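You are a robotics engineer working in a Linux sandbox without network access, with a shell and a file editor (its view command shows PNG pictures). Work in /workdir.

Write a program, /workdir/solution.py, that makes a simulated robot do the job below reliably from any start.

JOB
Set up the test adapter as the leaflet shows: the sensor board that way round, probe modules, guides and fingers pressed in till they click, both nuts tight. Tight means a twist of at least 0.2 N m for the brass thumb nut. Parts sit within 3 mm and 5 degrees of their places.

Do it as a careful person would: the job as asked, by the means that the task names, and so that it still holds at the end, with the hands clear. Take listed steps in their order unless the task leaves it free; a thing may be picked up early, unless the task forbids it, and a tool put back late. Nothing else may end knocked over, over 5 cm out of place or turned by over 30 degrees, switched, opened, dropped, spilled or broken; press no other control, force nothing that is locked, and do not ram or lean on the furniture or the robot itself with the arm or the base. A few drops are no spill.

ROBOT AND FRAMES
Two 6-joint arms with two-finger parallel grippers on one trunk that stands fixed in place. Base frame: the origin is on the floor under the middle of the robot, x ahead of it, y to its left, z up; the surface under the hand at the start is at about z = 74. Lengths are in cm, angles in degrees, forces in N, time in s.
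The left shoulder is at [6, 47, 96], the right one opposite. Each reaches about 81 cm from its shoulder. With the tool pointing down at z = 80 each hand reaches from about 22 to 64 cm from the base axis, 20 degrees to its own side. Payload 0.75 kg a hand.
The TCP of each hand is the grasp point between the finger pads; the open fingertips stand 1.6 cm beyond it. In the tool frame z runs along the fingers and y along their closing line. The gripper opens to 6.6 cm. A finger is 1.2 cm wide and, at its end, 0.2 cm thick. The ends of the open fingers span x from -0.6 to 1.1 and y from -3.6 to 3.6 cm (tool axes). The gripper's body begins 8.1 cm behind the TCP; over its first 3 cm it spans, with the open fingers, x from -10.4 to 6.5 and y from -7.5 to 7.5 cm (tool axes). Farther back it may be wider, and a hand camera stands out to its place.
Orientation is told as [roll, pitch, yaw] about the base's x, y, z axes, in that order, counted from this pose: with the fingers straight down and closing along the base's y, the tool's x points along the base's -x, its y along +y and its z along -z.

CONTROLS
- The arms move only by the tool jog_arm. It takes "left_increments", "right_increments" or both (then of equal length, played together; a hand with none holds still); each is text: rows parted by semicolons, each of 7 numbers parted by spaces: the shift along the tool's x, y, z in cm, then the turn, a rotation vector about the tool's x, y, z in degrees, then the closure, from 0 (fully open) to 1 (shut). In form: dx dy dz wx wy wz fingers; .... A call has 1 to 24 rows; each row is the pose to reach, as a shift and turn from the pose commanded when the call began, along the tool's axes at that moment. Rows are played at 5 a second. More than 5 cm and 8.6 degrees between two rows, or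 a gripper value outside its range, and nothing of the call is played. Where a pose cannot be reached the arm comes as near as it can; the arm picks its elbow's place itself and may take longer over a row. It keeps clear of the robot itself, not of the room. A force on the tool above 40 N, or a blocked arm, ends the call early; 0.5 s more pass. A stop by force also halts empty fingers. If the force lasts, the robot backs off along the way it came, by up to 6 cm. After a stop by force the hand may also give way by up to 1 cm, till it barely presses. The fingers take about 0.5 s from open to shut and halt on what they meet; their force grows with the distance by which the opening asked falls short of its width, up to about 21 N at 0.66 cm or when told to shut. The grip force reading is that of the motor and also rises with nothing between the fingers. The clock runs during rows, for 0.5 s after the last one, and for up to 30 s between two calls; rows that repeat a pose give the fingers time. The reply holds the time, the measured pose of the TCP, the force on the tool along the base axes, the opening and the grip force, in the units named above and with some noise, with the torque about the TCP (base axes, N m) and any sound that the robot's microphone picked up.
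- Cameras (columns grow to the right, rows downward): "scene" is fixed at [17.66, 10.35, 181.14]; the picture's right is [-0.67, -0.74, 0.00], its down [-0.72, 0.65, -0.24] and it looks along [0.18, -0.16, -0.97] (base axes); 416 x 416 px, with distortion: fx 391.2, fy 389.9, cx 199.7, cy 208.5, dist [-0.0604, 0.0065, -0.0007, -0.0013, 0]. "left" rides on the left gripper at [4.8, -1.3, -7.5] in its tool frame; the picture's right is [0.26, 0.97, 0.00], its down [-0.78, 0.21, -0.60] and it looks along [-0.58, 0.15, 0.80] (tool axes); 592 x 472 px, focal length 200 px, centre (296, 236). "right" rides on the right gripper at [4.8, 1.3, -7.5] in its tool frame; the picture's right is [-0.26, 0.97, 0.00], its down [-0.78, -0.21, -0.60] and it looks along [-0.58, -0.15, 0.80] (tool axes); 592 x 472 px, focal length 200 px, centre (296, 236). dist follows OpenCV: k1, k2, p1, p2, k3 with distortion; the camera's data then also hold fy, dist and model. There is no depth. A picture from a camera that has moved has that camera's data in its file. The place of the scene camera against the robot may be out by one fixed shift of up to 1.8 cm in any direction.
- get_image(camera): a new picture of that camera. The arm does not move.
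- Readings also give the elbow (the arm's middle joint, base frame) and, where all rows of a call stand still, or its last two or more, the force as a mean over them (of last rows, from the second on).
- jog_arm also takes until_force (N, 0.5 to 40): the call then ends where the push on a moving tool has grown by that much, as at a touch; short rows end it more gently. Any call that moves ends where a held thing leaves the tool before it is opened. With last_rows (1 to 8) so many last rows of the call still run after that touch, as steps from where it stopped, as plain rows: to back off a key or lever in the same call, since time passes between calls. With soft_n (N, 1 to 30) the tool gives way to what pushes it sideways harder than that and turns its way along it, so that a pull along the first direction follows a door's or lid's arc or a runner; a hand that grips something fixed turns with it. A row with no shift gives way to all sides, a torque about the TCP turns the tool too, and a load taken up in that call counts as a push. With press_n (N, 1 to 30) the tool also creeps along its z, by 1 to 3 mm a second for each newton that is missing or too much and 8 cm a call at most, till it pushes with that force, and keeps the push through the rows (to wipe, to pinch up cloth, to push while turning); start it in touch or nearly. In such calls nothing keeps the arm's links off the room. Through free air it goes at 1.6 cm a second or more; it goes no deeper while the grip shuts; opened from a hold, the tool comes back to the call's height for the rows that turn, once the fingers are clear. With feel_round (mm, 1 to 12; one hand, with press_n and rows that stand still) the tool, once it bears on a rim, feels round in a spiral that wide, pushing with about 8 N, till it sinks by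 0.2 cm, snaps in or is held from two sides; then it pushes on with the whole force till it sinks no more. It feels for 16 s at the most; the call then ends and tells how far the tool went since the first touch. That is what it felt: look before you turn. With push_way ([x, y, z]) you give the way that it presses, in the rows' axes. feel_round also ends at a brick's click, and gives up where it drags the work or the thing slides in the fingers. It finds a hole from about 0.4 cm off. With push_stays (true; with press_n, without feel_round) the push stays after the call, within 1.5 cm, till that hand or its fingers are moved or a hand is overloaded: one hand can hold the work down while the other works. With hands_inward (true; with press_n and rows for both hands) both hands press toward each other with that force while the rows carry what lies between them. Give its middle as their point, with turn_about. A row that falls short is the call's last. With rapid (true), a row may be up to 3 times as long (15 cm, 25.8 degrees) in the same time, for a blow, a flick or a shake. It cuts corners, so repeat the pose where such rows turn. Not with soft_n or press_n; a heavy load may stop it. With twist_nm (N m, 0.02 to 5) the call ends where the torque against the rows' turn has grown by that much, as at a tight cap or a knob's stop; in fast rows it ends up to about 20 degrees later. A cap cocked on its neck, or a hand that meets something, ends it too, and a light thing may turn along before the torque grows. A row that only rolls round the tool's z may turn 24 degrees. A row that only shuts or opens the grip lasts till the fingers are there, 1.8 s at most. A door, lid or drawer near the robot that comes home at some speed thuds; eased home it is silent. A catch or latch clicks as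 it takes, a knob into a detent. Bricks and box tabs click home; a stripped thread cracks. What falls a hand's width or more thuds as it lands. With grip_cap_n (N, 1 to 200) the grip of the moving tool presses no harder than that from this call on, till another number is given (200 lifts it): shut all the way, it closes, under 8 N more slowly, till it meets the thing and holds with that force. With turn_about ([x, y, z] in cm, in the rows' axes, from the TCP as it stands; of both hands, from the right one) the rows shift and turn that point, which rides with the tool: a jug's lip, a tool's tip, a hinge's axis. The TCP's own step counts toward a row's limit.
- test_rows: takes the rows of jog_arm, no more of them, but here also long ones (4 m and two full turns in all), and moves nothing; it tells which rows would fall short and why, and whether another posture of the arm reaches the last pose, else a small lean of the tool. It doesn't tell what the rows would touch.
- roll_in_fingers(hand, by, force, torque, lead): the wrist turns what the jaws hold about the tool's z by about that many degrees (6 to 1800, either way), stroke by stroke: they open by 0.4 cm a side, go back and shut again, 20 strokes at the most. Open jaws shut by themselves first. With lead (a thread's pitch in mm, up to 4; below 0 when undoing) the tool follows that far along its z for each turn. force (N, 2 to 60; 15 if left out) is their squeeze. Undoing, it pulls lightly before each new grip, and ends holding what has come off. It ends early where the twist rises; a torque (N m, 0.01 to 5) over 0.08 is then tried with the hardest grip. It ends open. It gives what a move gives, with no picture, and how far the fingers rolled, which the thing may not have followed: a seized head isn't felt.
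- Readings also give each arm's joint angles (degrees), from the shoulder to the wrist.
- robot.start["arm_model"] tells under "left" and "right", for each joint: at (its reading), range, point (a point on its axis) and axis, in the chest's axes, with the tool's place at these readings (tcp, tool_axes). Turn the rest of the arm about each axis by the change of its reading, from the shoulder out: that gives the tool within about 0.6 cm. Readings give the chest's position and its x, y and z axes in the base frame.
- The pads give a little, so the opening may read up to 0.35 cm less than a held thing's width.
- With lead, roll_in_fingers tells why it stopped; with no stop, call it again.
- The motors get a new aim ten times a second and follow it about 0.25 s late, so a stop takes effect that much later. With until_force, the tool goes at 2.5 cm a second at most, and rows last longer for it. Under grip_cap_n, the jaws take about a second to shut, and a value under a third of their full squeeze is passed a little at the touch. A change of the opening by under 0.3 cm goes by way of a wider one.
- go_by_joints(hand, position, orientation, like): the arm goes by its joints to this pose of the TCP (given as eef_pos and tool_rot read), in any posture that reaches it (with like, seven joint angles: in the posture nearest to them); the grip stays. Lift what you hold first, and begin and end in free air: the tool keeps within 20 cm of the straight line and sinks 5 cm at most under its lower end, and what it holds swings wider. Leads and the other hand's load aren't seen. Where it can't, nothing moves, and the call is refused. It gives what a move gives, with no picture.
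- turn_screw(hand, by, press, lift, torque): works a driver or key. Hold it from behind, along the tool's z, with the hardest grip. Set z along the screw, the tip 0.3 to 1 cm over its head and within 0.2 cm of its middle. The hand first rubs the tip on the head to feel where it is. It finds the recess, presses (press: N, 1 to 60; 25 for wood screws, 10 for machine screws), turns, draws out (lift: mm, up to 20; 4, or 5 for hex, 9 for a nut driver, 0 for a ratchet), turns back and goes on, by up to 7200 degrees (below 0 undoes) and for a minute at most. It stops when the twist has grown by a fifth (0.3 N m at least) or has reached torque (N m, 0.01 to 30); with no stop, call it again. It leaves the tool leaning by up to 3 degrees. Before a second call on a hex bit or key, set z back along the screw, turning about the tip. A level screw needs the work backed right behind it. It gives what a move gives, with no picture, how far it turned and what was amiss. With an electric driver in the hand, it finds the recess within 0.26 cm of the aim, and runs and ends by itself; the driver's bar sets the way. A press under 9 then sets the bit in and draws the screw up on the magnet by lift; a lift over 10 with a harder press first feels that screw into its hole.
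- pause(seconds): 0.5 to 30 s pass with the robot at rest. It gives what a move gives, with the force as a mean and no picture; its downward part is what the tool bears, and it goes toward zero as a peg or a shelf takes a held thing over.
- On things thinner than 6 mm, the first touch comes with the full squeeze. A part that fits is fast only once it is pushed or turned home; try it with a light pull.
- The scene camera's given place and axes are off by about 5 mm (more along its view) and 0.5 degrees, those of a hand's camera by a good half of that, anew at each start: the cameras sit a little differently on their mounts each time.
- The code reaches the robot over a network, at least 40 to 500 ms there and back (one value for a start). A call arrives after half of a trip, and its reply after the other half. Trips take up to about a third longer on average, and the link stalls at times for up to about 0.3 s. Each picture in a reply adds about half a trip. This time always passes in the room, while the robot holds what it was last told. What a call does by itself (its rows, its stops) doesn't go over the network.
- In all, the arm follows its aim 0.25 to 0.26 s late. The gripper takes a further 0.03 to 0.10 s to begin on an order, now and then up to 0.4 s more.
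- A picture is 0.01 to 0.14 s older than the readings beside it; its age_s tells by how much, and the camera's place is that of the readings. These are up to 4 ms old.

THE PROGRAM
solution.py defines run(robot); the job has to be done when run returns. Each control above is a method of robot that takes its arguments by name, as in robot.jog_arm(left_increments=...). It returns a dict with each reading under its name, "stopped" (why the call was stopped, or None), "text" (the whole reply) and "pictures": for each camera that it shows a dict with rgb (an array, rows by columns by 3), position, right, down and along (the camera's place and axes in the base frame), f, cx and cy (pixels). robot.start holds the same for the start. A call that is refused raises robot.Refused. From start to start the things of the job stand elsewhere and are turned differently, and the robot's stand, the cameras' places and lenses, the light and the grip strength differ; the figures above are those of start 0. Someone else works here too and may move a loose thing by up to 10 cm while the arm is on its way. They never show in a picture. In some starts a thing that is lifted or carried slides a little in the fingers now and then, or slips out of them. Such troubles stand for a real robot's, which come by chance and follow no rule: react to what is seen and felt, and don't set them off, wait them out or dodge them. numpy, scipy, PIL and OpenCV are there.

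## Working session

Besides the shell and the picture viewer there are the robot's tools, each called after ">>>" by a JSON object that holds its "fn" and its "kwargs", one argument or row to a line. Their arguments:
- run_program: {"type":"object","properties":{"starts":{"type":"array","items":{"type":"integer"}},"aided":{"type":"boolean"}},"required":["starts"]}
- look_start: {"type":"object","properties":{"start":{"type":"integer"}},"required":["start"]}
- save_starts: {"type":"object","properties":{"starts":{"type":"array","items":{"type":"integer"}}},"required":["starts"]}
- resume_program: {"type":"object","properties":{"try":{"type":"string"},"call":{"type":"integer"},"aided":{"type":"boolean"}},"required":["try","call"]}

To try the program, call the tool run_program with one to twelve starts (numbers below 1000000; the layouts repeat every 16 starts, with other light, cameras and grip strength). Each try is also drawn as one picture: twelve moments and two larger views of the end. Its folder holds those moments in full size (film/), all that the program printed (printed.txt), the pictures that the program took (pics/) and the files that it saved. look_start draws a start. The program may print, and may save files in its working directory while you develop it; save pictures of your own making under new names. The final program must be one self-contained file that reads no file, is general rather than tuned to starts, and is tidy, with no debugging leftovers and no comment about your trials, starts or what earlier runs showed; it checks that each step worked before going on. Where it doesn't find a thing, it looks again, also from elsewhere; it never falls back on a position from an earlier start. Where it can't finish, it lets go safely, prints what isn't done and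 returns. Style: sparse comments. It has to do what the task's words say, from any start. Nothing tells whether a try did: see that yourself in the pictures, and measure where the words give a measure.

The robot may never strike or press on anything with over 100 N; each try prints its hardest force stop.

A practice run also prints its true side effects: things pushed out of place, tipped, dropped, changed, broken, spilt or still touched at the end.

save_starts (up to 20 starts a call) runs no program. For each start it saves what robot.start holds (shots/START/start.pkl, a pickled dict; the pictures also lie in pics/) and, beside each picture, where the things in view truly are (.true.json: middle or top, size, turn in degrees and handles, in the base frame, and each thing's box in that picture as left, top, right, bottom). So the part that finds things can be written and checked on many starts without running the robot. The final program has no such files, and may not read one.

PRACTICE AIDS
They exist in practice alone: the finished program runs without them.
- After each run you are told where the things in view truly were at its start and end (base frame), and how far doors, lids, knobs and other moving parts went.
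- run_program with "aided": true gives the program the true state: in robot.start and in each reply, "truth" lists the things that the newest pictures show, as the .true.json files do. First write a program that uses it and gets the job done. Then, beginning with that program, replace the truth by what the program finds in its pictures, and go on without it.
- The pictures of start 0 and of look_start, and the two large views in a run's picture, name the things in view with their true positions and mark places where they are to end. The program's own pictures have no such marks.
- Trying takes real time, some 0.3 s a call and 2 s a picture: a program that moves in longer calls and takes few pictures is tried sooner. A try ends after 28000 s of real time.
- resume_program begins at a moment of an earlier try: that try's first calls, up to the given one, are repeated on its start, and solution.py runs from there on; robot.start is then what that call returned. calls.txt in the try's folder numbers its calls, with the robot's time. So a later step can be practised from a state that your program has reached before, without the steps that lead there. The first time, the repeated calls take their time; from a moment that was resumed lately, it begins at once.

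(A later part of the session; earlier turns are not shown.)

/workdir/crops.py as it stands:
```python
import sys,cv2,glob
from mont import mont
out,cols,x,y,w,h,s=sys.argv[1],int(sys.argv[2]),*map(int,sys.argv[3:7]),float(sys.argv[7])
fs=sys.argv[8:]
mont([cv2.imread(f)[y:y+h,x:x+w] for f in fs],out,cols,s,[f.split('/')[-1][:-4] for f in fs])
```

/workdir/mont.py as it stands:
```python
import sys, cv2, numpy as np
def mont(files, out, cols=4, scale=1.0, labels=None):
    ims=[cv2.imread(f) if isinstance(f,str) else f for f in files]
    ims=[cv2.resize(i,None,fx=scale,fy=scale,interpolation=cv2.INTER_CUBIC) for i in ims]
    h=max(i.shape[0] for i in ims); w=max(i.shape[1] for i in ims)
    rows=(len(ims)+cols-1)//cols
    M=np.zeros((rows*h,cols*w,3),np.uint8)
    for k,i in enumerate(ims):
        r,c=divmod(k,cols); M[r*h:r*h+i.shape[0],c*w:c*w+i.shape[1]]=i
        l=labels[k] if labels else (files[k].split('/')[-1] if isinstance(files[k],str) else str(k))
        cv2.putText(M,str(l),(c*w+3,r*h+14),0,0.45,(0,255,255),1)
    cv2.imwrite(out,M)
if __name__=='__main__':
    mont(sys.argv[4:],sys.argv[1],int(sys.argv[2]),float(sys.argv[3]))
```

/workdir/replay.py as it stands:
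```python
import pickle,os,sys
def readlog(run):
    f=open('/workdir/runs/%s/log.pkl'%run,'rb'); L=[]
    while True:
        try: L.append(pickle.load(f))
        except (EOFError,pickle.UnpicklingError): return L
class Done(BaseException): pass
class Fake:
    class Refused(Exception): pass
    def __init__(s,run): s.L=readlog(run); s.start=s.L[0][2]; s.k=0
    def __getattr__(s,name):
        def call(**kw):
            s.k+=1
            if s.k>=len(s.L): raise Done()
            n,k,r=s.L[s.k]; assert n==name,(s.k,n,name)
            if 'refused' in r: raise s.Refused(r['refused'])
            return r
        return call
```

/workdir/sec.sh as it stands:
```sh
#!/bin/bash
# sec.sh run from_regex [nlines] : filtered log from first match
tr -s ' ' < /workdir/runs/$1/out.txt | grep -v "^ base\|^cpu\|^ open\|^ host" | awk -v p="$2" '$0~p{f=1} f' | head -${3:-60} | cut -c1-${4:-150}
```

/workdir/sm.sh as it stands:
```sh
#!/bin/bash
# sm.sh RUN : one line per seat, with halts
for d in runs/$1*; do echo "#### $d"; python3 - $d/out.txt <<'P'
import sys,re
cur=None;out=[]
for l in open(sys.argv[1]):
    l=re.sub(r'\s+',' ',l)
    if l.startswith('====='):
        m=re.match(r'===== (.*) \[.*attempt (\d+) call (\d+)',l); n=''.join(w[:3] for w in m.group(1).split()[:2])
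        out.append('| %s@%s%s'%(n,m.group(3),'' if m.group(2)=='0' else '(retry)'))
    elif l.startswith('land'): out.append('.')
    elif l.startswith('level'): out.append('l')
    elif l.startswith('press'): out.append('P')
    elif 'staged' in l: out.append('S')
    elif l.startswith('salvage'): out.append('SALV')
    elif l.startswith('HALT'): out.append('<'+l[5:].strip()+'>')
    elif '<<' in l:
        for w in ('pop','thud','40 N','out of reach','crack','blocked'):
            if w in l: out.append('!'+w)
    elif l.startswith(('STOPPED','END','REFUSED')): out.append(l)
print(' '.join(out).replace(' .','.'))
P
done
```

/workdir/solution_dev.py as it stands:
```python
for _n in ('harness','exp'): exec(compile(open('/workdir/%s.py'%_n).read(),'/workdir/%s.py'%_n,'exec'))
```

```bash
cd /workdir && cp solution.py solution_046.py && cp solution_dev.py solution.py && ls runs/046_start17 && ls runs/046_start17/pics | tail -30 | tr '\n' ' ' && tail -150 runs/046_start17/calls.txt | cut -c1-200 | head -150
```

```text
calls.txt
film
film.png
pics
printed.txt
solution.py
888_right.json 888_right.png 894_left.json 894_left.png 905_left.json 905_left.png 912_left.json 912_left.png 919_left.json 919_left.png 927_left.json 927_left.png 934_left.json 934_left.png 941_left.json 941_left.png 948_left.json 948_left.png 954_left.json 954_left.png 962_left.json 962_left.png 970_left.json 970_left.png 978_left.json 978_left.png 986_left.json 986_left.png 994_left.json 994_left.png 997 1997.5 s jog_arm
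998 1998.6 s jog_arm
999 1999.7 s jog_arm
1000 2001.1 s jog_arm
1001 2003.0 s jog_arm
1002 2003.2 s get_image
1003 2004.6 s jog_arm
1004 2008.6 s jog_arm
1005 2008.8 s get_image
1006 2010.8 s jog_arm
1007 2013.1 s jog_arm
1008 2015.4 s jog_arm
1009 2017.1 s jog_arm
1010 2019.2 s jog_arm
1011 2019.3 s get_image
1012 2023.8 s jog_arm
1013 2024.0 s get_image
1014 2026.1 s jog_arm
1015 2028.1 s jog_arm
1016 2029.8 s jog_arm
1017 2031.7 s jog_arm
1018 2033.6 s jog_arm
1019 2033.8 s get_image
1020 2036.1 s jog_arm
1021 2037.2 s jog_arm
1022 2038.3 s jog_arm
1023 2039.3 s jog_arm
1024 2040.4 s jog_arm
1025 2041.5 s jog_arm
1026 2042.5 s jog_arm
1027 2043.7 s jog_arm
1028 2044.7 s jog_arm
1029 2045.8 s jog_arm
1030 2046.9 s jog_arm
1031 2047.9 s jog_arm
1032 2049.0 s jog_arm
1033 2050.7 s pause
1034 2053.3 s jog_arm
1035 2055.0 s pause
1036 2055.8 s go_by_joints
1037 2057.3 s jog_arm
1038 2058.6 s jog_arm
1039 2061.1 s jog_arm
1040 2061.3 s get_image
1041 2063.2 s jog_arm
1042 2066.5 s jog_arm
1043 2066.7 s get_image
1044 2068.3 s jog_arm
1045 2071.8 s jog_arm
1046 2072.0 s get_image
1047 2073.8 s jog_arm
1048 2077.1 s jog_arm
1049 2077.3 s get_image
1050 2078.8 s jog_arm
1051 2082.4 s jog_arm
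1052 2082.5 s get_image
1053 2084.4 s jog_arm
1054 2086.9 s jog_arm
1055 2087.1 s get_image
1056 2088.9 s jog_arm
1057 2090.8 s jog_arm
1058 2091.0 s get_image
1059 2092.6 s jog_arm
1060 2096.3 s jog_arm
1061 2096.5 s get_image
1062 2098.4 s jog_arm
1063 2101.3 s jog_arm
1064 2101.5 s get_image
1065 2105.2 s jog_arm
1066 2107.7 s jog_arm
1067 2109.3 s jog_arm
1068 2111.6 s jog_arm
1069 2113.3 s jog_arm
1070 2115.2 s jog_arm
1071 2116.9 s jog_arm
1072 2118.8 s jog_arm
1073 2121.0 s jog_arm
1074 2122.7 s jog_arm
1075 2124.6 s jog_arm
1076 2124.7 s get_image
1077 2126.7 s jog_arm
1078 2128.4 s pause
1079 2129.2 s go_by_joints
1080 2131.0 s jog_arm
1081 2132.6 s pause
1082 2133.5 s go_by_joints
1083 2135.2 s jog_arm
1084 2136.9 s pause
1085 2137.8 s go_by_joints
1086 2139.6 s jog_arm
1087 2139.8 s get_image
1088 2143.5 s jog_arm
1089 2147.0 s jog_arm
1090 2147.2 s get_image
1091 2148.8 s jog_arm
1092 2151.2 s jog_arm
1093 2152.8 s pause
1094 2153.7 s go_by_joints
1095 2156.2 s jog_arm
1096 2157.5 s jog_arm
1097 2161.0 s jog_arm
1098 2164.3 s jog_arm
1099 2164.5 s get_image
1100 2166.2 s jog_arm
1101 2168.3 s jog_arm
1102 2168.4 s get_image
1103 2170.5 s jog_arm
1104 2175.8 s jog_arm
1105 2180.7 s jog_arm
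1106 2180.8 s get_image
1107 2182.9 s jog_arm
1108 2185.2 s jog_arm
1109 2187.5 s jog_arm
1110 2189.1 s jog_arm
1111 2191.0 s jog_arm
1112 2191.2 s get_image
1113 2195.6 s jog_arm
1114 2199.4 s jog_arm
1115 2199.6 s get_image
1116 2201.7 s jog_arm
1117 2203.8 s jog_arm
1118 2205.7 s jog_arm
1119 2206.7 s jog_arm
1120 2206.9 s get_image
1121 2209.2 s jog_arm
1122 2210.3 s jog_arm
1123 2211.3 s jog_arm
1124 2212.4 s jog_arm
1125 2213.5 s jog_arm
1126 2214.5 s jog_arm
1127 2215.6 s jog_arm
1128 2216.7 s jog_arm
1129 2217.8 s jog_arm
1130 2218.9 s jog_arm
1131 2220.0 s jog_arm
1132 2221.1 s jog_arm
1133 2222.2 s jog_arm
1134 2223.8 s pause
1135 2225.4 s jog_arm
1136 2227.1 s pause
1137 2228.0 s go_by_joints
1138 2229.6 s jog_arm
1139 2231.3 s pause
1140 2232.2 s go_by_joints
1141 2234.0 s jog_arm
1142 2235.8 s go_by_joints
1143 2238.2 s jog_arm
1144 2239.1 s go_by_joints
1145 2242.5 s jog_arm
1146 2245.7 s jog_arm
```

View /workdir/runs/046_start17/film.png

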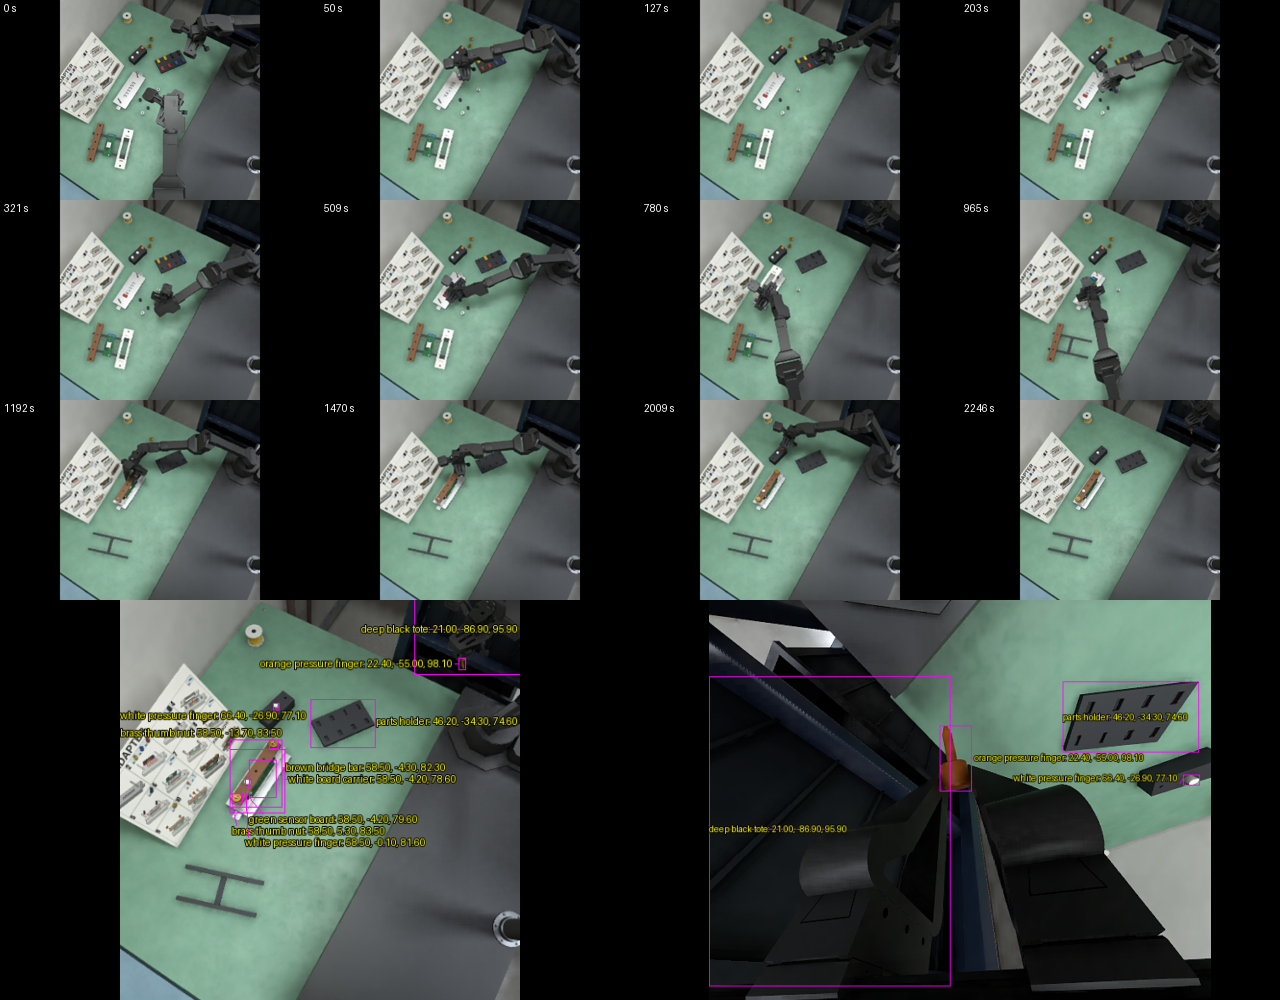

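```bash
cd /workdir && ls runs/046_start17/pics | grep png | sort -n | tail -26 | tr '\n' ' '; P=runs/046_start17/pics; python3 - <<'E'
import cv2,numpy as np
P='runs/046_start17/pics/'
ims=[]
for n in ('1013','1019','1040','1043','1076','1087','1090','1115','1120'):
    im=cv2.imread(P+n+'_right.png'); im=cv2.resize(im[60:260,150:370],None,fx=2,fy=2,interpolation=cv2.INTER_CUBIC); cv2.putText(im,n,(5,20),0,.7,(0,255,255),2); ims.append(im)
cv2.imwrite('v/a.png',np.vstack([np.hstack(ims[i:i+3]) for i in (0,3,6)]))
E
```

```text
1049_right.png 1051_right.png 1060_right.png 1070_right.png 1074_right.png 1080_right.png 1082_right.png 1088_right.png 1109_right.png 1112_right.png 1115_right.png 1118_right.png 1121_right.png 1124_right.png 1127_right.png 1130_right.png 1133_right.png 1146_right.png 1157_right.png 1160_right.png 1169_right.png 1172_right.png 1176_right.png 1182_right.png 1185_right.png 1190_right.png [ WARN:0@0.011] global loadsave.cpp:275 findDecoder imread_('runs/046_start17/pics/1013_right.png'): can't open/read file: check file path/integrity
Traceback (most recent call last):
  File "<stdin>", line 5, in <module>
TypeError: 'NoneType' object is not subscriptable
```

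View /workdir/v/a.png

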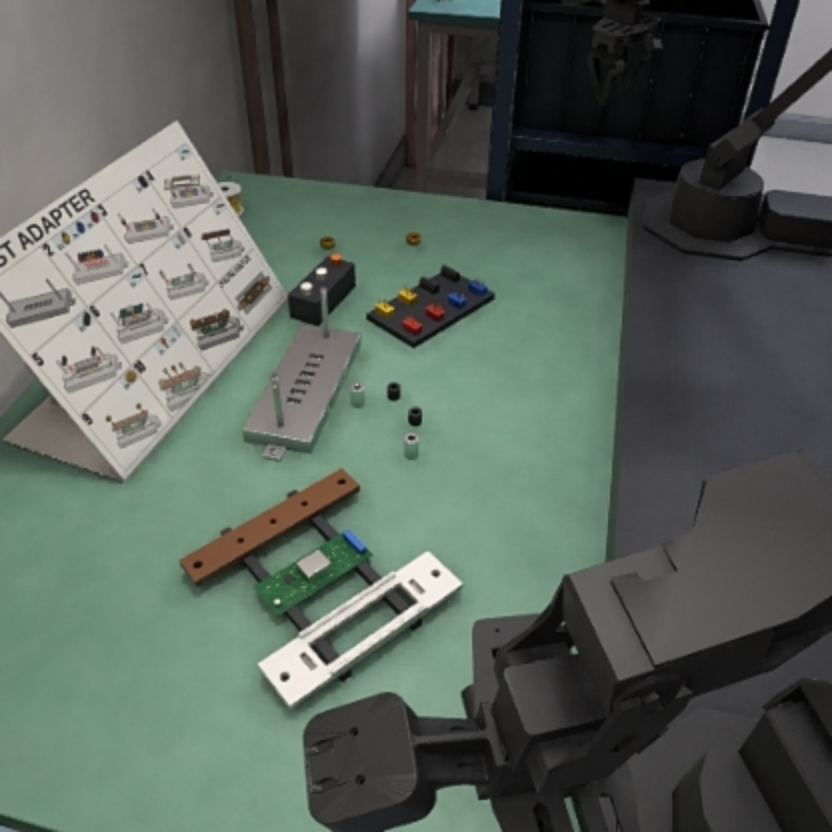

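```bash
cd /workdir && cat > pics.py <<'E'
"""python3 pics.py RUN side cols x y w h scale n1 n2 ..."""
import cv2,sys,numpy as np
run,side,cols,x,y,w,h,s=sys.argv[1:3]+[int(v) for v in sys.argv[3:9]]
ims=[]
for n in sys.argv[9:]:
    im=cv2.imread('runs/%s/pics/%s_%s.png'%(run,n,side)); im=cv2.resize(im[y:y+h,x:x+w],None,fx=s,fy=s,interpolation=cv2.INTER_CUBIC); cv2.putText(im,n,(5,20),0,.7,(0,255,255),2); ims.append(im)
while len(ims)%cols: ims.append(ims[0]*0)
cv2.imwrite('v/a.png',np.vstack([np.hstack(ims[i:i+cols]) for i in range(0,len(ims),cols)]))
E
python3 pics.py 046_start17 right 4 190 100 160 150 2 1080 1082 1088 1109 1112 1146 1157 1160 1176 1182 1185 1190; cat runs/046_start17/pics/1088_right.json | head -c 600
```

```text
{"position": [51.53, -9.09, 90.81], "right": [-0.3215, 0.916, 0.2401], "down": [0.4626, -0.0693, 0.8838], "along": [0.8262, 0.3953, -0.4014], "f": 200.4, "cx": 296.0, "cy": 236.0, "age_s": 0.027}
```

View /workdir/v/a.png

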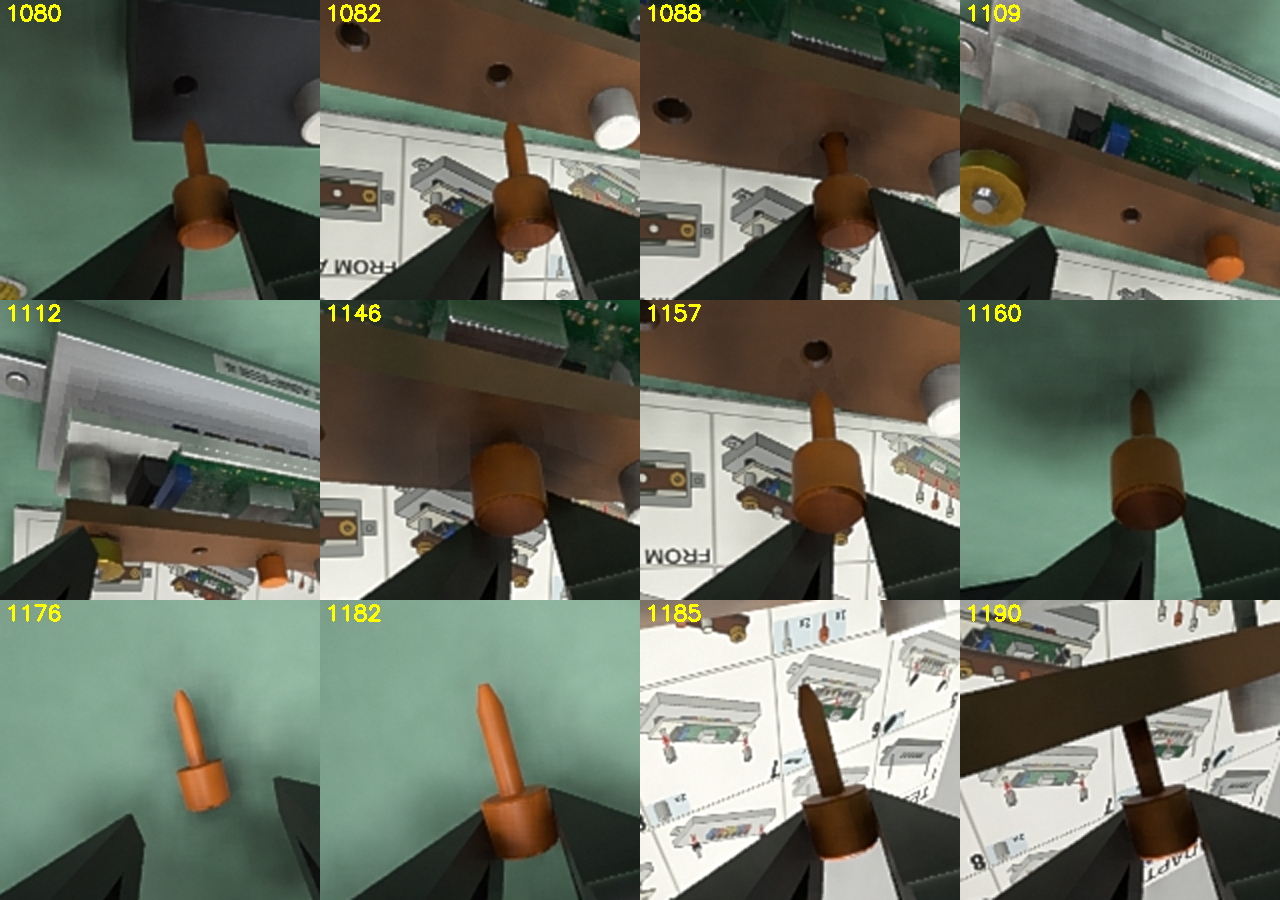

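```bash
cd /workdir && grep -n "pause\|go_by" runs/046_start17/calls.txt | head -12; python3 - <<'E'
import os,re
calls=[l.split() for l in open('/workdir/runs/046_start17/calls.txt') if l[0].isdigit()]
pics=sorted((int(f.split('_')[0]),f) for f in os.listdir('/workdir/runs/046_start17/pics') if f.endswith('png'))
gi=[c[0] for c in calls if c[-1]=='get_image']
pics=[p for p in pics if p[0]>0]
print(len(gi),len(pics))
print([(c,p[1][:-4]) for c,p in zip(gi,pics) if 60<int(c)<330])
E
grep -h "heard\|<<" runs/043_start19/out.txt | head -8 | cut -c1-250; python3 - <<'E'
import sys; sys.path.insert(0,'/workdir')
import replay,collections,glob
C=collections.Counter()
for run in glob.glob('/workdir/runs/043_*'):
    for n,k,r in replay.readlog(run.split('/')[-1]):
        if r.get('heard'): C[(n,str(r['heard']))]+=1
for k,v in C.most_common(): print(v,k)
E
```

```text
1:1 0.8 s go_by_joints
4:4 8.3 s go_by_joints
107:107 188.5 s pause
109:109 192.1 s pause
110:110 192.9 s go_by_joints
159:159 303.9 s pause
176:176 347.5 s pause
1033:1033 2050.7 s pause
1035:1035 2055.0 s pause
1036:1036 2055.8 s go_by_joints
1078:1078 2128.4 s pause
1079:1079 2129.2 s go_by_joints
185 185
[('64', '082_right'), ('67', '086_right'), ('77', '098_right'), ('79', '100_right'), ('94', '118_right'), ('112', '138_right'), ('115', '142_right'), ('124', '153_right'), ('127', '156_right'), ('131', '161_right'), ('137', '168_right'), ('140', '171_right'), ('148', '180_right'), ('156', '189_right'), ('158', '192_right'), ('161', '195_right'), ('165', '200_right'), ('175', '211_right'), ('180', '216_right'), ('183', '219_right'), ('187', '224_right'), ('193', '230_right'), ('196', '234_right'), ('205', '244_right'), ('211', '250_right'), ('213', '252_right'), ('226', '266_right'), ('235', '276_right'), ('239',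 '280_right'), ('247', '289_right'), ('249', '291_right'), ('259', '301_right'), ('266', '309_right'), ('269', '312_right'), ('275', '318_right'), ('277', '320_right'), ('287', '331_right'), ('295', '339_right'), ('298', '342_right'), ('304', '349_right'), ('306', '351_right'), ('318', '364_right'), ('325', '371_right'), ('328', '374_right')]
   << 50 jog_arm None heard: snap
   << 84 jog_arm None heard: snap
   << 111 jog_arm None heard: snap
   << 142 jog_arm None heard: snap
   << 174 jog_arm None heard: snap
   << 207 jog_arm None heard: snap
   << 331 jog_arm None heard: snap
   << 376 jog_arm None heard: snap
66 ('jog_arm', 'snap')
2 ('jog_arm', 'pop')
```

```bash
cd /workdir && python3 pics.py 046_start17 right 4 170 70 200 170 2 098 100 118 138 142 153 156 161 168 171 180 189 >/dev/null; python3 - <<'E'
import cv2
im=cv2.imread('/workdir/v/a.png'); cv2.imwrite('/workdir/v/a.png',cv2.resize(im,None,fx=.8,fy=.8,interpolation=cv2.INTER_AREA))
E
sed -n 90,112p runs/046_start17/calls.txt | tr '\n' ';'
```

```text
90 170.1 s jog_arm;91 171.1 s jog_arm;92 172.2 s jog_arm;93 173.3 s jog_arm;94 173.4 s get_image;95 174.9 s jog_arm;96 175.9 s jog_arm;97 177.0 s jog_arm;98 178.1 s jog_arm;99 179.2 s jog_arm;100 180.2 s jog_arm;101 181.3 s jog_arm;102 182.4 s jog_arm;103 183.5 s jog_arm;104 184.7 s jog_arm;105 185.8 s jog_arm;106 186.8 s jog_arm;107 188.5 s pause;108 190.4 s jog_arm;109 192.1 s pause;110 192.9 s go_by_joints;111 196.4 s jog_arm;112 196.6 s get_image;
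```

View /workdir/v/a.png

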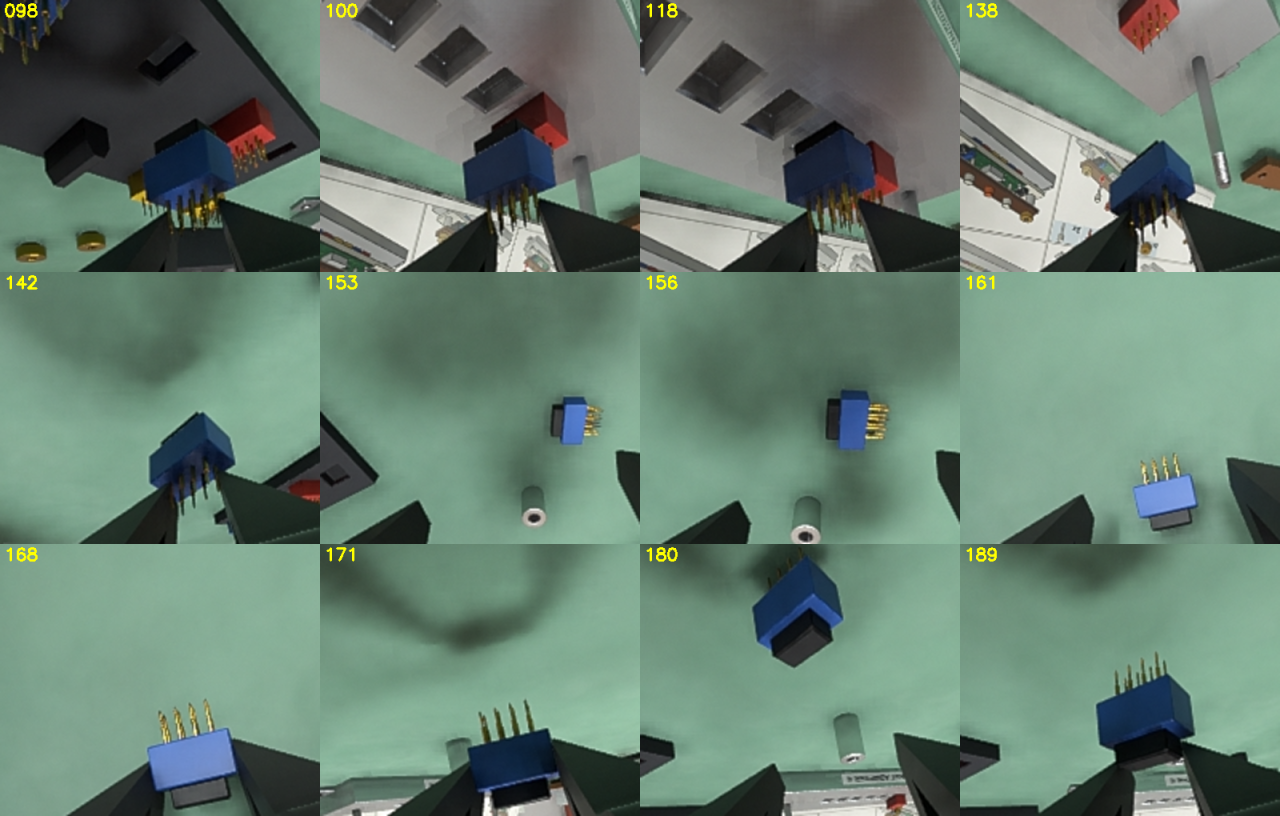

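```bash
cd /workdir && printf 'ATTEMPTS=2\ndef run(robot): drive(robot,3)\n' > exp.py
```

```text
(no output)
```

>>> {"fn": "run_program", "kwargs": {
  "starts": [17]
}}

```text
start 17: the program ran to its end; ended at 229 s after 124 calls; force stops 0; side effects: none; picture: runs/047_start17/film.png
truly, at the start (base frame, cm): white board carrier middle [42.4, 26.4, 75.8], turned -72.0 degrees; green sensor board middle [50.8, 29.2, 76.0], turned -72.0 degrees; brown bridge bar middle [58.3, 31.7, 75.7], turned -72.0 degrees; short black sleeve middle [43.1, -0.3, 74.9], turned -94.0 degrees; tall silver sleeve middle [44.1, 4.3, 75.5], turned -103.0 degrees; short black sleeve middle [49.7, -2.2, 74.9], turned -84.0 degrees; tall silver sleeve middle [43.5, -12.8, 75.5], turned -51.0 degrees; red probe module middle [48.3, -26.5, 76.1], turned -124.0 degrees; blue probe module middle [42.9, -34.4, 76.1], turned -124.0 degrees; yellow probe module middle [53.1, -29.7, 76.1], turned -124.0 degrees; yellow probe module middle [50.4, -33.7, 76.1], turned -124.0 degrees; red probe module middle [45.6, -30.4, 76.1], turned -124.0 degrees; blue probe module middle [40.2, -38.4, 76.1], turned -124.0 degrees; black board guide middle [47.7, -37.7, 75.7], turned -124.0 degrees; brass thumb nut middle [64.0, -37.1, 74.7], turned -87.0 degrees; black board guide middle [44.9, -41.6, 75.7], turned -124.0 degrees
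truly, at the end (base frame, cm): white board carrier middle [42.4, 26.4, 75.8], turned -72.0 degrees; green sensor board middle [50.8, 29.2, 76.0], turned -72.0 degrees; brown bridge bar middle [58.3, 31.7, 75.7], turned -72.0 degrees; short black sleeve middle [43.1, -0.3, 74.9], turned -94.0 degrees; tall silver sleeve middle [44.1, 4.3, 75.5], turned -103.0 degrees; short black sleeve middle [49.7, -2.2, 74.9], turned -84.0 degrees; tall silver sleeve middle [43.5, -12.8, 75.5], turned -51.0 degrees; red probe module middle [58.5, 0.4, 77.2], turned -88.0 degrees; blue probe module middle [58.5, -1.4, 77.1], turned -89.0 degrees; yellow probe module middle [58.5, -3.2, 77.1], turned -90.0 degrees; yellow probe module middle [50.3, -33.8, 76.1], turned -124.0 degrees; red probe module middle [45.5, -30.6, 76.1], turned -124.0 degrees; blue probe module middle [40.1, -38.5, 76.1], turned -124.0 degrees; black board guide middle [47.6, -37.8, 75.7], turned -124.0 degrees; brass thumb nut middle [64.0, -37.1, 74.7], turned -87.0 degrees; black board guide middle [44.9, -41.7, 75.7], turned -124.0 degrees
```

```bash
cd /workdir; ./sm.sh 047; ./sec.sh 047_start17 "===== blue" 60 170
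```

```text
#### runs/047_start17
| redpro@25. | blupro@56. | yelpro@90. END calls 124 
===== blue probe module [0. 2.85 0. ] attempt 0 call 56
plan blue probe module direct 3.84 ('right', 64, 43)
go right [ 42.43 -35.05 82.71] floor 81.0 least 1.00 wanted 0.90 18
sight blue probe module share 0.80 n 250 tint 0.99 [ 0.04 0.1 -0.02 -0.11 0.04 0.27] #16
 hover [ 0.2 -0.02 1.98] slant 0.20 3.8
 hover [0.14 0.12 1.92] slant 0.20 4.0
 hover [-0.03 0.02 1.77] slant 0.20 4.1
grip 1.54 of 1.70 [ 0.08 -0.09 0.08 -0.01 -0.12 -0.29]
 held 0.85 0.85 n 44 [-0.03 0.04 0.16 0.45 -0.71 0.66] 1.54 #17
go right [58.43 -2.23 82.56] floor 81.0 least 0.65 wanted 0.55 21
 held 0.74 0.74 n 38 [-0.03 0.04 0.18 0.23 -0.7 0.39] 1.53 #18
 hover [-0.05 -0.04 0.41] slant 0.09 2.2
 hover [-0.27 -0.04 0.09] slant 0.09 2.9
 hover [0.05 0.01 0.63] slant 0.09 2.8
land (0, 0) [0.11 0.1 0.01] 4.0 [ 0.12 0.07 -0.02]
 push 4 0 [ 0.1 0.12 -0.15] 6.0
 push 7 0 [ 0.05 0.04 -0.26] 8.2
 held 0.80 0.80 n 32 [-0.03 0.03 0.18 0.01 -1.47 0.1 ] 1.53 #19
 seen [ 0.07 0.1 -0.25] lean 0.7
 bear 4 0 [ 0.03 -0.03 -0.05] [5.8, 3.0, 6.8]
 bear 7 0 [ 0.01 0. -0.11] [-3.8, -1.6, 10.8]
 bear 10 0 [ 0. -0.01 -0.15] [5.6, 4.8, 10.3]
 bear 10 -5 [-0.09 -0.16 -0.34] [0.1, 1.8, 12.8]
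 << 86 jog_arm None heard: snap
 bear 13 0 [-0.08 -0.18 -0.44] [-6.4, -4.1, 17.4]
 release 3.10 3.14
examine ['0.85', '0.83', '0.72', '0.67', '0.56', '0.39', '0.54', '0.54'] 15 tint 1.00 [ 0.02 -0.01 -0.02 0.93 -0.17 0.99] ['snap'] #20
CHECKPOINT s1 call 90 t 166.7
===== yellow probe module [0. 0.95 0. ] attempt 0 call 90
plan yellow probe module direct 3.49 ('right', 0, 43)
go right [ 52.67 -29.96 82.65] floor 86.0 least 1.00 wanted 0.90 39
sight yellow probe module share 0.77 n 147 tint 1.00 [-0.02 0.11 0.07 0.03 0. 0.19] #21
 hover [-0.16 -0. 1.85] slant 0.16 2.2
grip 0.46 of 0.60 [ 0.01 -0.06 0.01 0.11 -0.05 0.43]
 held 0.87 0.87 n 37 [-0.04 0.02 0.04 -0.01 -0.19 0.05] 0.46 #22
go right [58.11 -3.72 82.46] floor 86.0 least 0.66 wanted 0.56 18
 held 0.87 0.87 n 37 [-0.05 0.02 0.05 0.01 -0.08 0.04] 0.46 #23
 hover [-0.13 -0.02 0.55] slant 0.08 2.8
 hover [-0.2 0.04 0.23] slant 0.08 2.7
 hover [-0.04 0.05 0.33] slant 0.08 2.7
land (0, 0) [0.17 0.02 0.06] 2.8 [0.03 0.08 0.14]
 push 4 0 [ 0.13 0.03 -0.1 ] 6.6
 push 7 0 [ 0.13 0.02 -0.13] 10.5
 push 6 4 [ 0.13 0.03 -0.27] 8.8
 held 0.79 0.79 n 28 [-0.05 0.01 0.04 -0.01 0.11 0.02] 0.46 #24
 seen [ 0.07 0.02 -0.27] lean 0.5
 bear 4 0 [ 0. -0.01 -0.01] [-5.0, -4.9, 7.4]
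 bear 7 0 [ 0.01 -0.01 -0.04] [3.4, 4.6, 11.3]
 << 116 jog_arm None heard: snap
 bear 10 0 [-0.07 -0.02 -0.36] [-1.2, -2.3, 11.7]
 release 1.10 1.06
examine ['0.96', '0.96', '0.45', '0.70', '0.49', '0.32', '0.61', '0.70'] 18 tint 1.00 [-0. 0.02 -0. -0.1 -0.36 -0.02] ['snap'] #25
CHECKPOINT s2 call 120 t 218.2
go right [ 24. -56. 100.] floor 81.0 least 1.00 wanted 0.90 25
END calls 124
```

```bash
cd /workdir && cat > exp.py <<'E'
def run(robot):
    def show(r):
        print(r['t'], r['right_eef_pos'], r['right_ft_force'], r['right_width'], r.get('heard'), r['stopped'])
    show(robot.start)
    print([l for l in robot.start['text'].split('\n') if not l.startswith(('left','right','chest','truth'))])
    r=robot.get_image(camera='right'); 
    for t in r.get('truth',[]):
        if 'blue' in str(t): print(t)
    show(robot.pause(seconds=1))
    for k in range(8):
        show(robot.jog_arm(right_increments='0.2 0 -0.2 0 0 0 1;0.2 0 -0.2 0 0 0 1'))
E
```

```text
(no output)
```

>>> {"fn": "resume_program", "kwargs": {
  "try": "046_start17",
  "call": 106,
  "aided": true
}}

```text
start 17: the program ran to its end; ended at 197 s after 10 calls; force stops 0; side effects: ta probe1 is still touched; picture: runs/048_start17/film.png
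truly, at the start (base frame, cm): white board carrier middle [42.4, 26.4, 75.8], turned -72.0 degrees; green sensor board middle [50.8, 29.2, 76.0], turned -72.0 degrees; brown bridge bar middle [58.3, 31.7, 75.7], turned -72.0 degrees; short black sleeve middle [43.1, -0.3, 74.9], turned -94.0 degrees; tall silver sleeve middle [44.1, 4.3, 75.5], turned -103.0 degrees; short black sleeve middle [49.7, -2.2, 74.9], turned -84.0 degrees; tall silver sleeve middle [43.5, -12.8, 75.5], turned -51.0 degrees; red probe module middle [48.3, -26.5, 76.1], turned -124.0 degrees; blue probe module middle [42.9, -34.4, 76.1], turned -124.0 degrees; yellow probe module middle [53.1, -29.7, 76.1], turned -124.0 degrees; yellow probe module middle [50.4, -33.7, 76.1], turned -124.0 degrees; red probe module middle [45.6, -30.4, 76.1], turned -124.0 degrees; blue probe module middle [40.2, -38.4, 76.1], turned -124.0 degrees; black board guide middle [47.7, -37.7, 75.7], turned -124.0 degrees; brass thumb nut middle [64.0, -37.1, 74.7], turned -87.0 degrees; black board guide middle [44.9, -41.6, 75.7], turned -124.0 degrees
truly, at the end (base frame, cm): white board carrier middle [42.4, 26.4, 75.8], turned -72.0 degrees; green sensor board middle [50.8, 29.2, 76.0], turned -72.0 degrees; brown bridge bar middle [58.3, 31.7, 75.7], turned -72.0 degrees; short black sleeve middle [43.1, -0.3, 74.9], turned -94.0 degrees; tall silver sleeve middle [44.1, 4.3, 75.5], turned -103.0 degrees; short black sleeve middle [49.7, -2.2, 74.9], turned -84.0 degrees; tall silver sleeve middle [43.5, -12.8, 75.5], turned -51.0 degrees; red probe module middle [58.4, 0.4, 77.2], turned -88.0 degrees; blue probe module middle [57.8, -2.5, 77.7], turned -80.0 degrees; red probe module middle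 [45.5, -30.5, 76.1], turned -124.0 degrees; blue probe module middle [40.1, -38.4, 76.1], turned -124.0 degrees; black board guide middle [47.6, -37.7, 75.7], turned -124.0 degrees; brass thumb nut middle [64.0, -37.1, 74.7], turned -87.0 degrees; black board guide middle [44.9, -41.7, 75.7], turned -124.0 degrees; brass thumb nut middle [66.0, -42.4, 74.7], turned -125.0 degrees; white pressure finger middle [67.4, -22.4, 77.1], turned -101.0 degrees
186.8 [59.36, -3.15, 80.5] [-9.4, -6.1, 1.1] 1.53 None None
['t: 186.8']
{'name': 'blue probe module', 'centre': [58.4, -1.5, 77.3], 'size': [1.5, 2.6, 3.2], 'yaw': -88.0, 'tilt': 9, 'foot_top_z': [75.5, 79.1]}
{'name': 'blue probe module', 'centre': [40.1, -38.4, 76.1], 'size': [1.5, 2.6, 3.2], 'yaw': -124.0, 'tilt': 0, 'foot_top_z': [74.5, 77.7]}
188.7 [59.37, -3.13, 80.51] [-9.3, -5.3, 1.9] 1.53 None None
189.8 [59.39, -3.14, 80.51] [7.1, 5.3, 0.7] 1.53 None None
190.9 [59.39, -3.23, 80.49] [15.8, 12.4, -2.3] 1.53 None None
192.0 [59.28, -3.41, 80.54] [17.5, 14.4, -3.2] 1.53 None None
193.0 [59.14, -3.69, 80.62] [15.6, 11.3, -1.9] 1.54 None None
194.1 [59.01, -3.94, 80.65] [14.0, 9.7, -1.1] 1.54 None None
195.2 [58.89, -4.19, 80.65] [12.9, 9.4, -0.3] 1.54 None None
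196.3 [58.8, -4.44, 80.64] [11.8, 8.5, 0.1] 1.54 None None
197.3 [58.55, -4.92, 80.56] [11.3, 7.1, 0.2] 1.54 None None
```

```bash
cd /workdir && tr -s ' ' < runs/043_start20/out.txt | grep -n "cand\|sight\|HALT\|#\|plan\|grip \|staged" | sed -n 18,75p | cut -c1-150
```

```text
52: cand tray 0 [ 38.72 -35.48 74. ] score 0.65 share 0.05 n 6
53: cand tray 0 [ 35.6 -29.96 74. ] score 0.65 share 0.40 n 42
54:#4
57:#5
58:#6
59:#7
61: cand short sleeve 0 [50.11 -8.61 74. ] score 1.00 share 0.93 n 23
62:#8
63: cand tall sleeve 0 [ 43.67 -13.7 74. ] score 1.00 share 0.81 n 19
64: cand tall sleeve 0 [ 56.17 -16.66 74. ] score 0.85 share 0.46 n 10
65:#9
66: cand short sleeve 0 [50.11 -8.61 74. ] score 1.00 share 0.93 n 23
67:#10
69:#11
70: cand tall sleeve 0 [ 43.67 -13.7 74. ] score 1.00 share 0.81 n 19
71: cand tall sleeve 0 [ 56.17 -16.66 74. ] score 0.85 share 0.46 n 10
72:#12
73: cand tall sleeve 0 [ 43.67 -13.7 74. ] score 1.00 share 0.81 n 19
74: cand tall sleeve 0 [ 56.17 -16.66 74. ] score 0.85 share 0.46 n 10
75:#13
77: cand tall sleeve 0 [ 56.17 -16.66 74. ] score 0.85 share 0.46 n 10
78:#14
79: cand tall sleeve 0 [ 56.17 -16.66 74. ] score 0.85 share 0.46 n 10
80:#15
82:#16
84: cand short sleeve 0 [46.49 4.9 74. ] score 1.00 share 0.94 n 25
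85:#17
86: cand tall sleeve 0 [57.29 12.51 74. ] score 0.98 share 0.81 n 19
87: cand tall sleeve 0 [48.22 14.89 74. ] score 0.80 share 0.31 n 7
88:#18
89: cand short sleeve 0 [46.49 4.9 74. ] score 1.00 share 0.94 n 25
90:#19
92: cand tall sleeve 0 [57.29 12.51 74. ] score 0.98 share 0.81 n 19
93: cand tall sleeve 0 [48.22 14.89 74. ] score 0.80 share 0.31 n 7
94:#20
95: cand tall sleeve 0 [57.29 12.51 74. ] score 0.98 share 0.81 n 19
96: cand tall sleeve 0 [48.22 14.89 74. ] score 0.80 share 0.31 n 7
97:#21
101:plan red probe module direct 4.38 ('right', 64, 47)
103:sight red probe module share 0.84 n 124 tint 0.98 [-0. 0.09 -0.06 0.02 0.11 -0.14] #22
105:grip 1.56 of 1.70 [ 0.1 0.06 0.03 0.3 -0.15 0.2 ]
106: held 0.88 0.88 n 51 [ 0.08 -0. 0.03 0.49 -0.62 0.44] 1.56 #23
109: held 0.84 0.84 n 49 [ 0.09 0. 0.04 0.16 -0.94 0.16] 1.56 #24
116: held 0.82 0.82 n 37 [ 0.06 0.01 0.05 -0.28 -3.01 -0.25] 1.56 #25
124:examine ['0.91', '0.88', '0.58', '0.68', '0.57', '0.66', '0.63', '0.45'] 19 tint 1.00 [ 0.01 0.03 -0.01 -0.05 0.36 1.63] ['snap'] #26
128:plan blue probe module direct 3.71 ('right', 64, 43)
130:sight blue probe module share 0.80 n 246 tint 1.00 [ 0.03 -0.04 0.01 0.02 -0.04 0.26] #27
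132:grip 1.58 of 1.70 [ 0.19 -0.03 0.11 0.23 -0.51 0.06]
133: held 0.66 0.66 n 38 [ 0.12 0.03 0.08 1.26 -0.86 1.51] 1.58 #28
136:HALT the right arm was stopped on its way
139: cand blue probe module 3 [ 50.17 -14.19 76.5 ] score 1.00 share 0.51 n 18
140: cand blue probe module 1 [ 50.13 -14.88 74.75] score 1.00 share 0.39 n 12
141: cand blue probe module 0 [ 50.22 -14.1 74.67] score 1.00 share 0.70 n 12
142: cand blue probe module 2 [ 50.54 -14.94 75.3 ] score 0.99 share 0.56 n 12
143:#29
145: cand blue probe module 0 [ 50.22 -13.99 74.67] score 1.00 share 0.48 n 10
146: cand blue probe module 1 [ 49.86 -13.3 74.75] score 1.00 share 0.41 n 12
147: cand blue probe module 3 [ 50.01 -13.9 76.5 ] score 0.99 share 0.45 n 21
```

```bash
cd /workdir && ls runs/043_start20/s | sed -n 30,48p | tr '\n' ' '; python3 crops.py v/a.png 4 440 240 320 320 1 $(ls runs/043_start20/s/* | sed -n 30,41p); tr -s ' ' < runs/043_start20/out.txt | sed -n 148,175p | cut -c1-150
```

```text
029_spot.jpg 030_spot.jpg 031_spot.jpg 032_spot.jpg 033_sight.jpg 034_held.jpg 035_held.jpg 036_held.jpg 037_held.jpg 038_sight.jpg 039_held.jpg 040_held.jpg 041_held.jpg 042_held.jpg 043_held.jpg 044_held.jpg 045_sight.jpg 046_sight.jpg 047_held.jpg  cand blue probe module 2 [ 50.04 -14.67 75.3 ] score 0.99 share 0.46 n 16
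 cand blue probe module 1 [ 50.33 -12.7 74.75] score 0.74 share 0.28 n 10
 cand blue probe module 3 [ 49.45 -14.81 76.5 ] score 0.68 share 0.37 n 16
 cand blue probe module 0 [ 49.1 -13.81 74.67] score 0.65 share 0.44 n 11
#30
go right [ 42.45 -11.71 88. ] floor 81.0 least 1.00 wanted 0.90 6
 cand blue probe module 2 [ 49.78 -14.39 75.3 ] score 0.97 share 0.75 n 19
 cand blue probe module 1 [ 51.07 -13.42 74.75] score 0.95 share 0.55 n 13
 cand blue probe module 0 [ 50.62 -14.19 74.67] score 0.95 share 0.76 n 13
 cand blue probe module 3 [ 50.32 -14.2 76.5 ] score 0.95 share 0.58 n 14
 cand blue probe module 2 [ 51.32 -14.75 75.3 ] score 0.76 share 0.44 n 8
 cand blue probe module 1 [ 51.91 -14.81 74.75] score 0.66 share 0.31 n 6
 cand blue probe module 3 [ 49.03 -13.14 76.5 ] score 0.57 share 0.24 n 6
#31
go right [ 49.06 -16.26 84. ] floor 81.0 least 1.00 wanted 0.90 6
 cand blue probe module 0 [ 50.21 -14.07 74.67] score 1.00 share 0.53 n 11
 cand blue probe module 3 [ 50.12 -14.17 76.5 ] score 1.00 share 0.52 n 24
 cand blue probe module 1 [ 50.02 -13.2 74.75] score 1.00 share 0.45 n 15
 cand blue probe module 2 [ 50.01 -14.73 75.3 ] score 0.99 share 0.45 n 15
 cand blue probe module 0 [ 50.79 -13.16 74.67] score 0.76 share 0.35 n 7
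 cand blue probe module 3 [ 49.18 -13.72 76.5 ] score 0.65 share 0.34 n 13
 cand blue probe module 1 [ 49.44 -13.53 74.75] score 0.64 share 0.42 n 13
#32
plan blue probe module direct 4.39 ('right', 64, 43)
go right [ 50.19 -14.34 82.23] floor 81.0 least 1.00 wanted 0.90 27
sight blue probe module share 0.45 n 19 tint 0.20 [-0.7 -0.43 -0. -0.02 0.03 -7.59] #33
 hover [-0.04 0.11 1.81] slant 0.16 2.5
grip 1.28 of 1.70 [-0.18 0.05 -0.11 -0.04 -0.11 -0.12]
```

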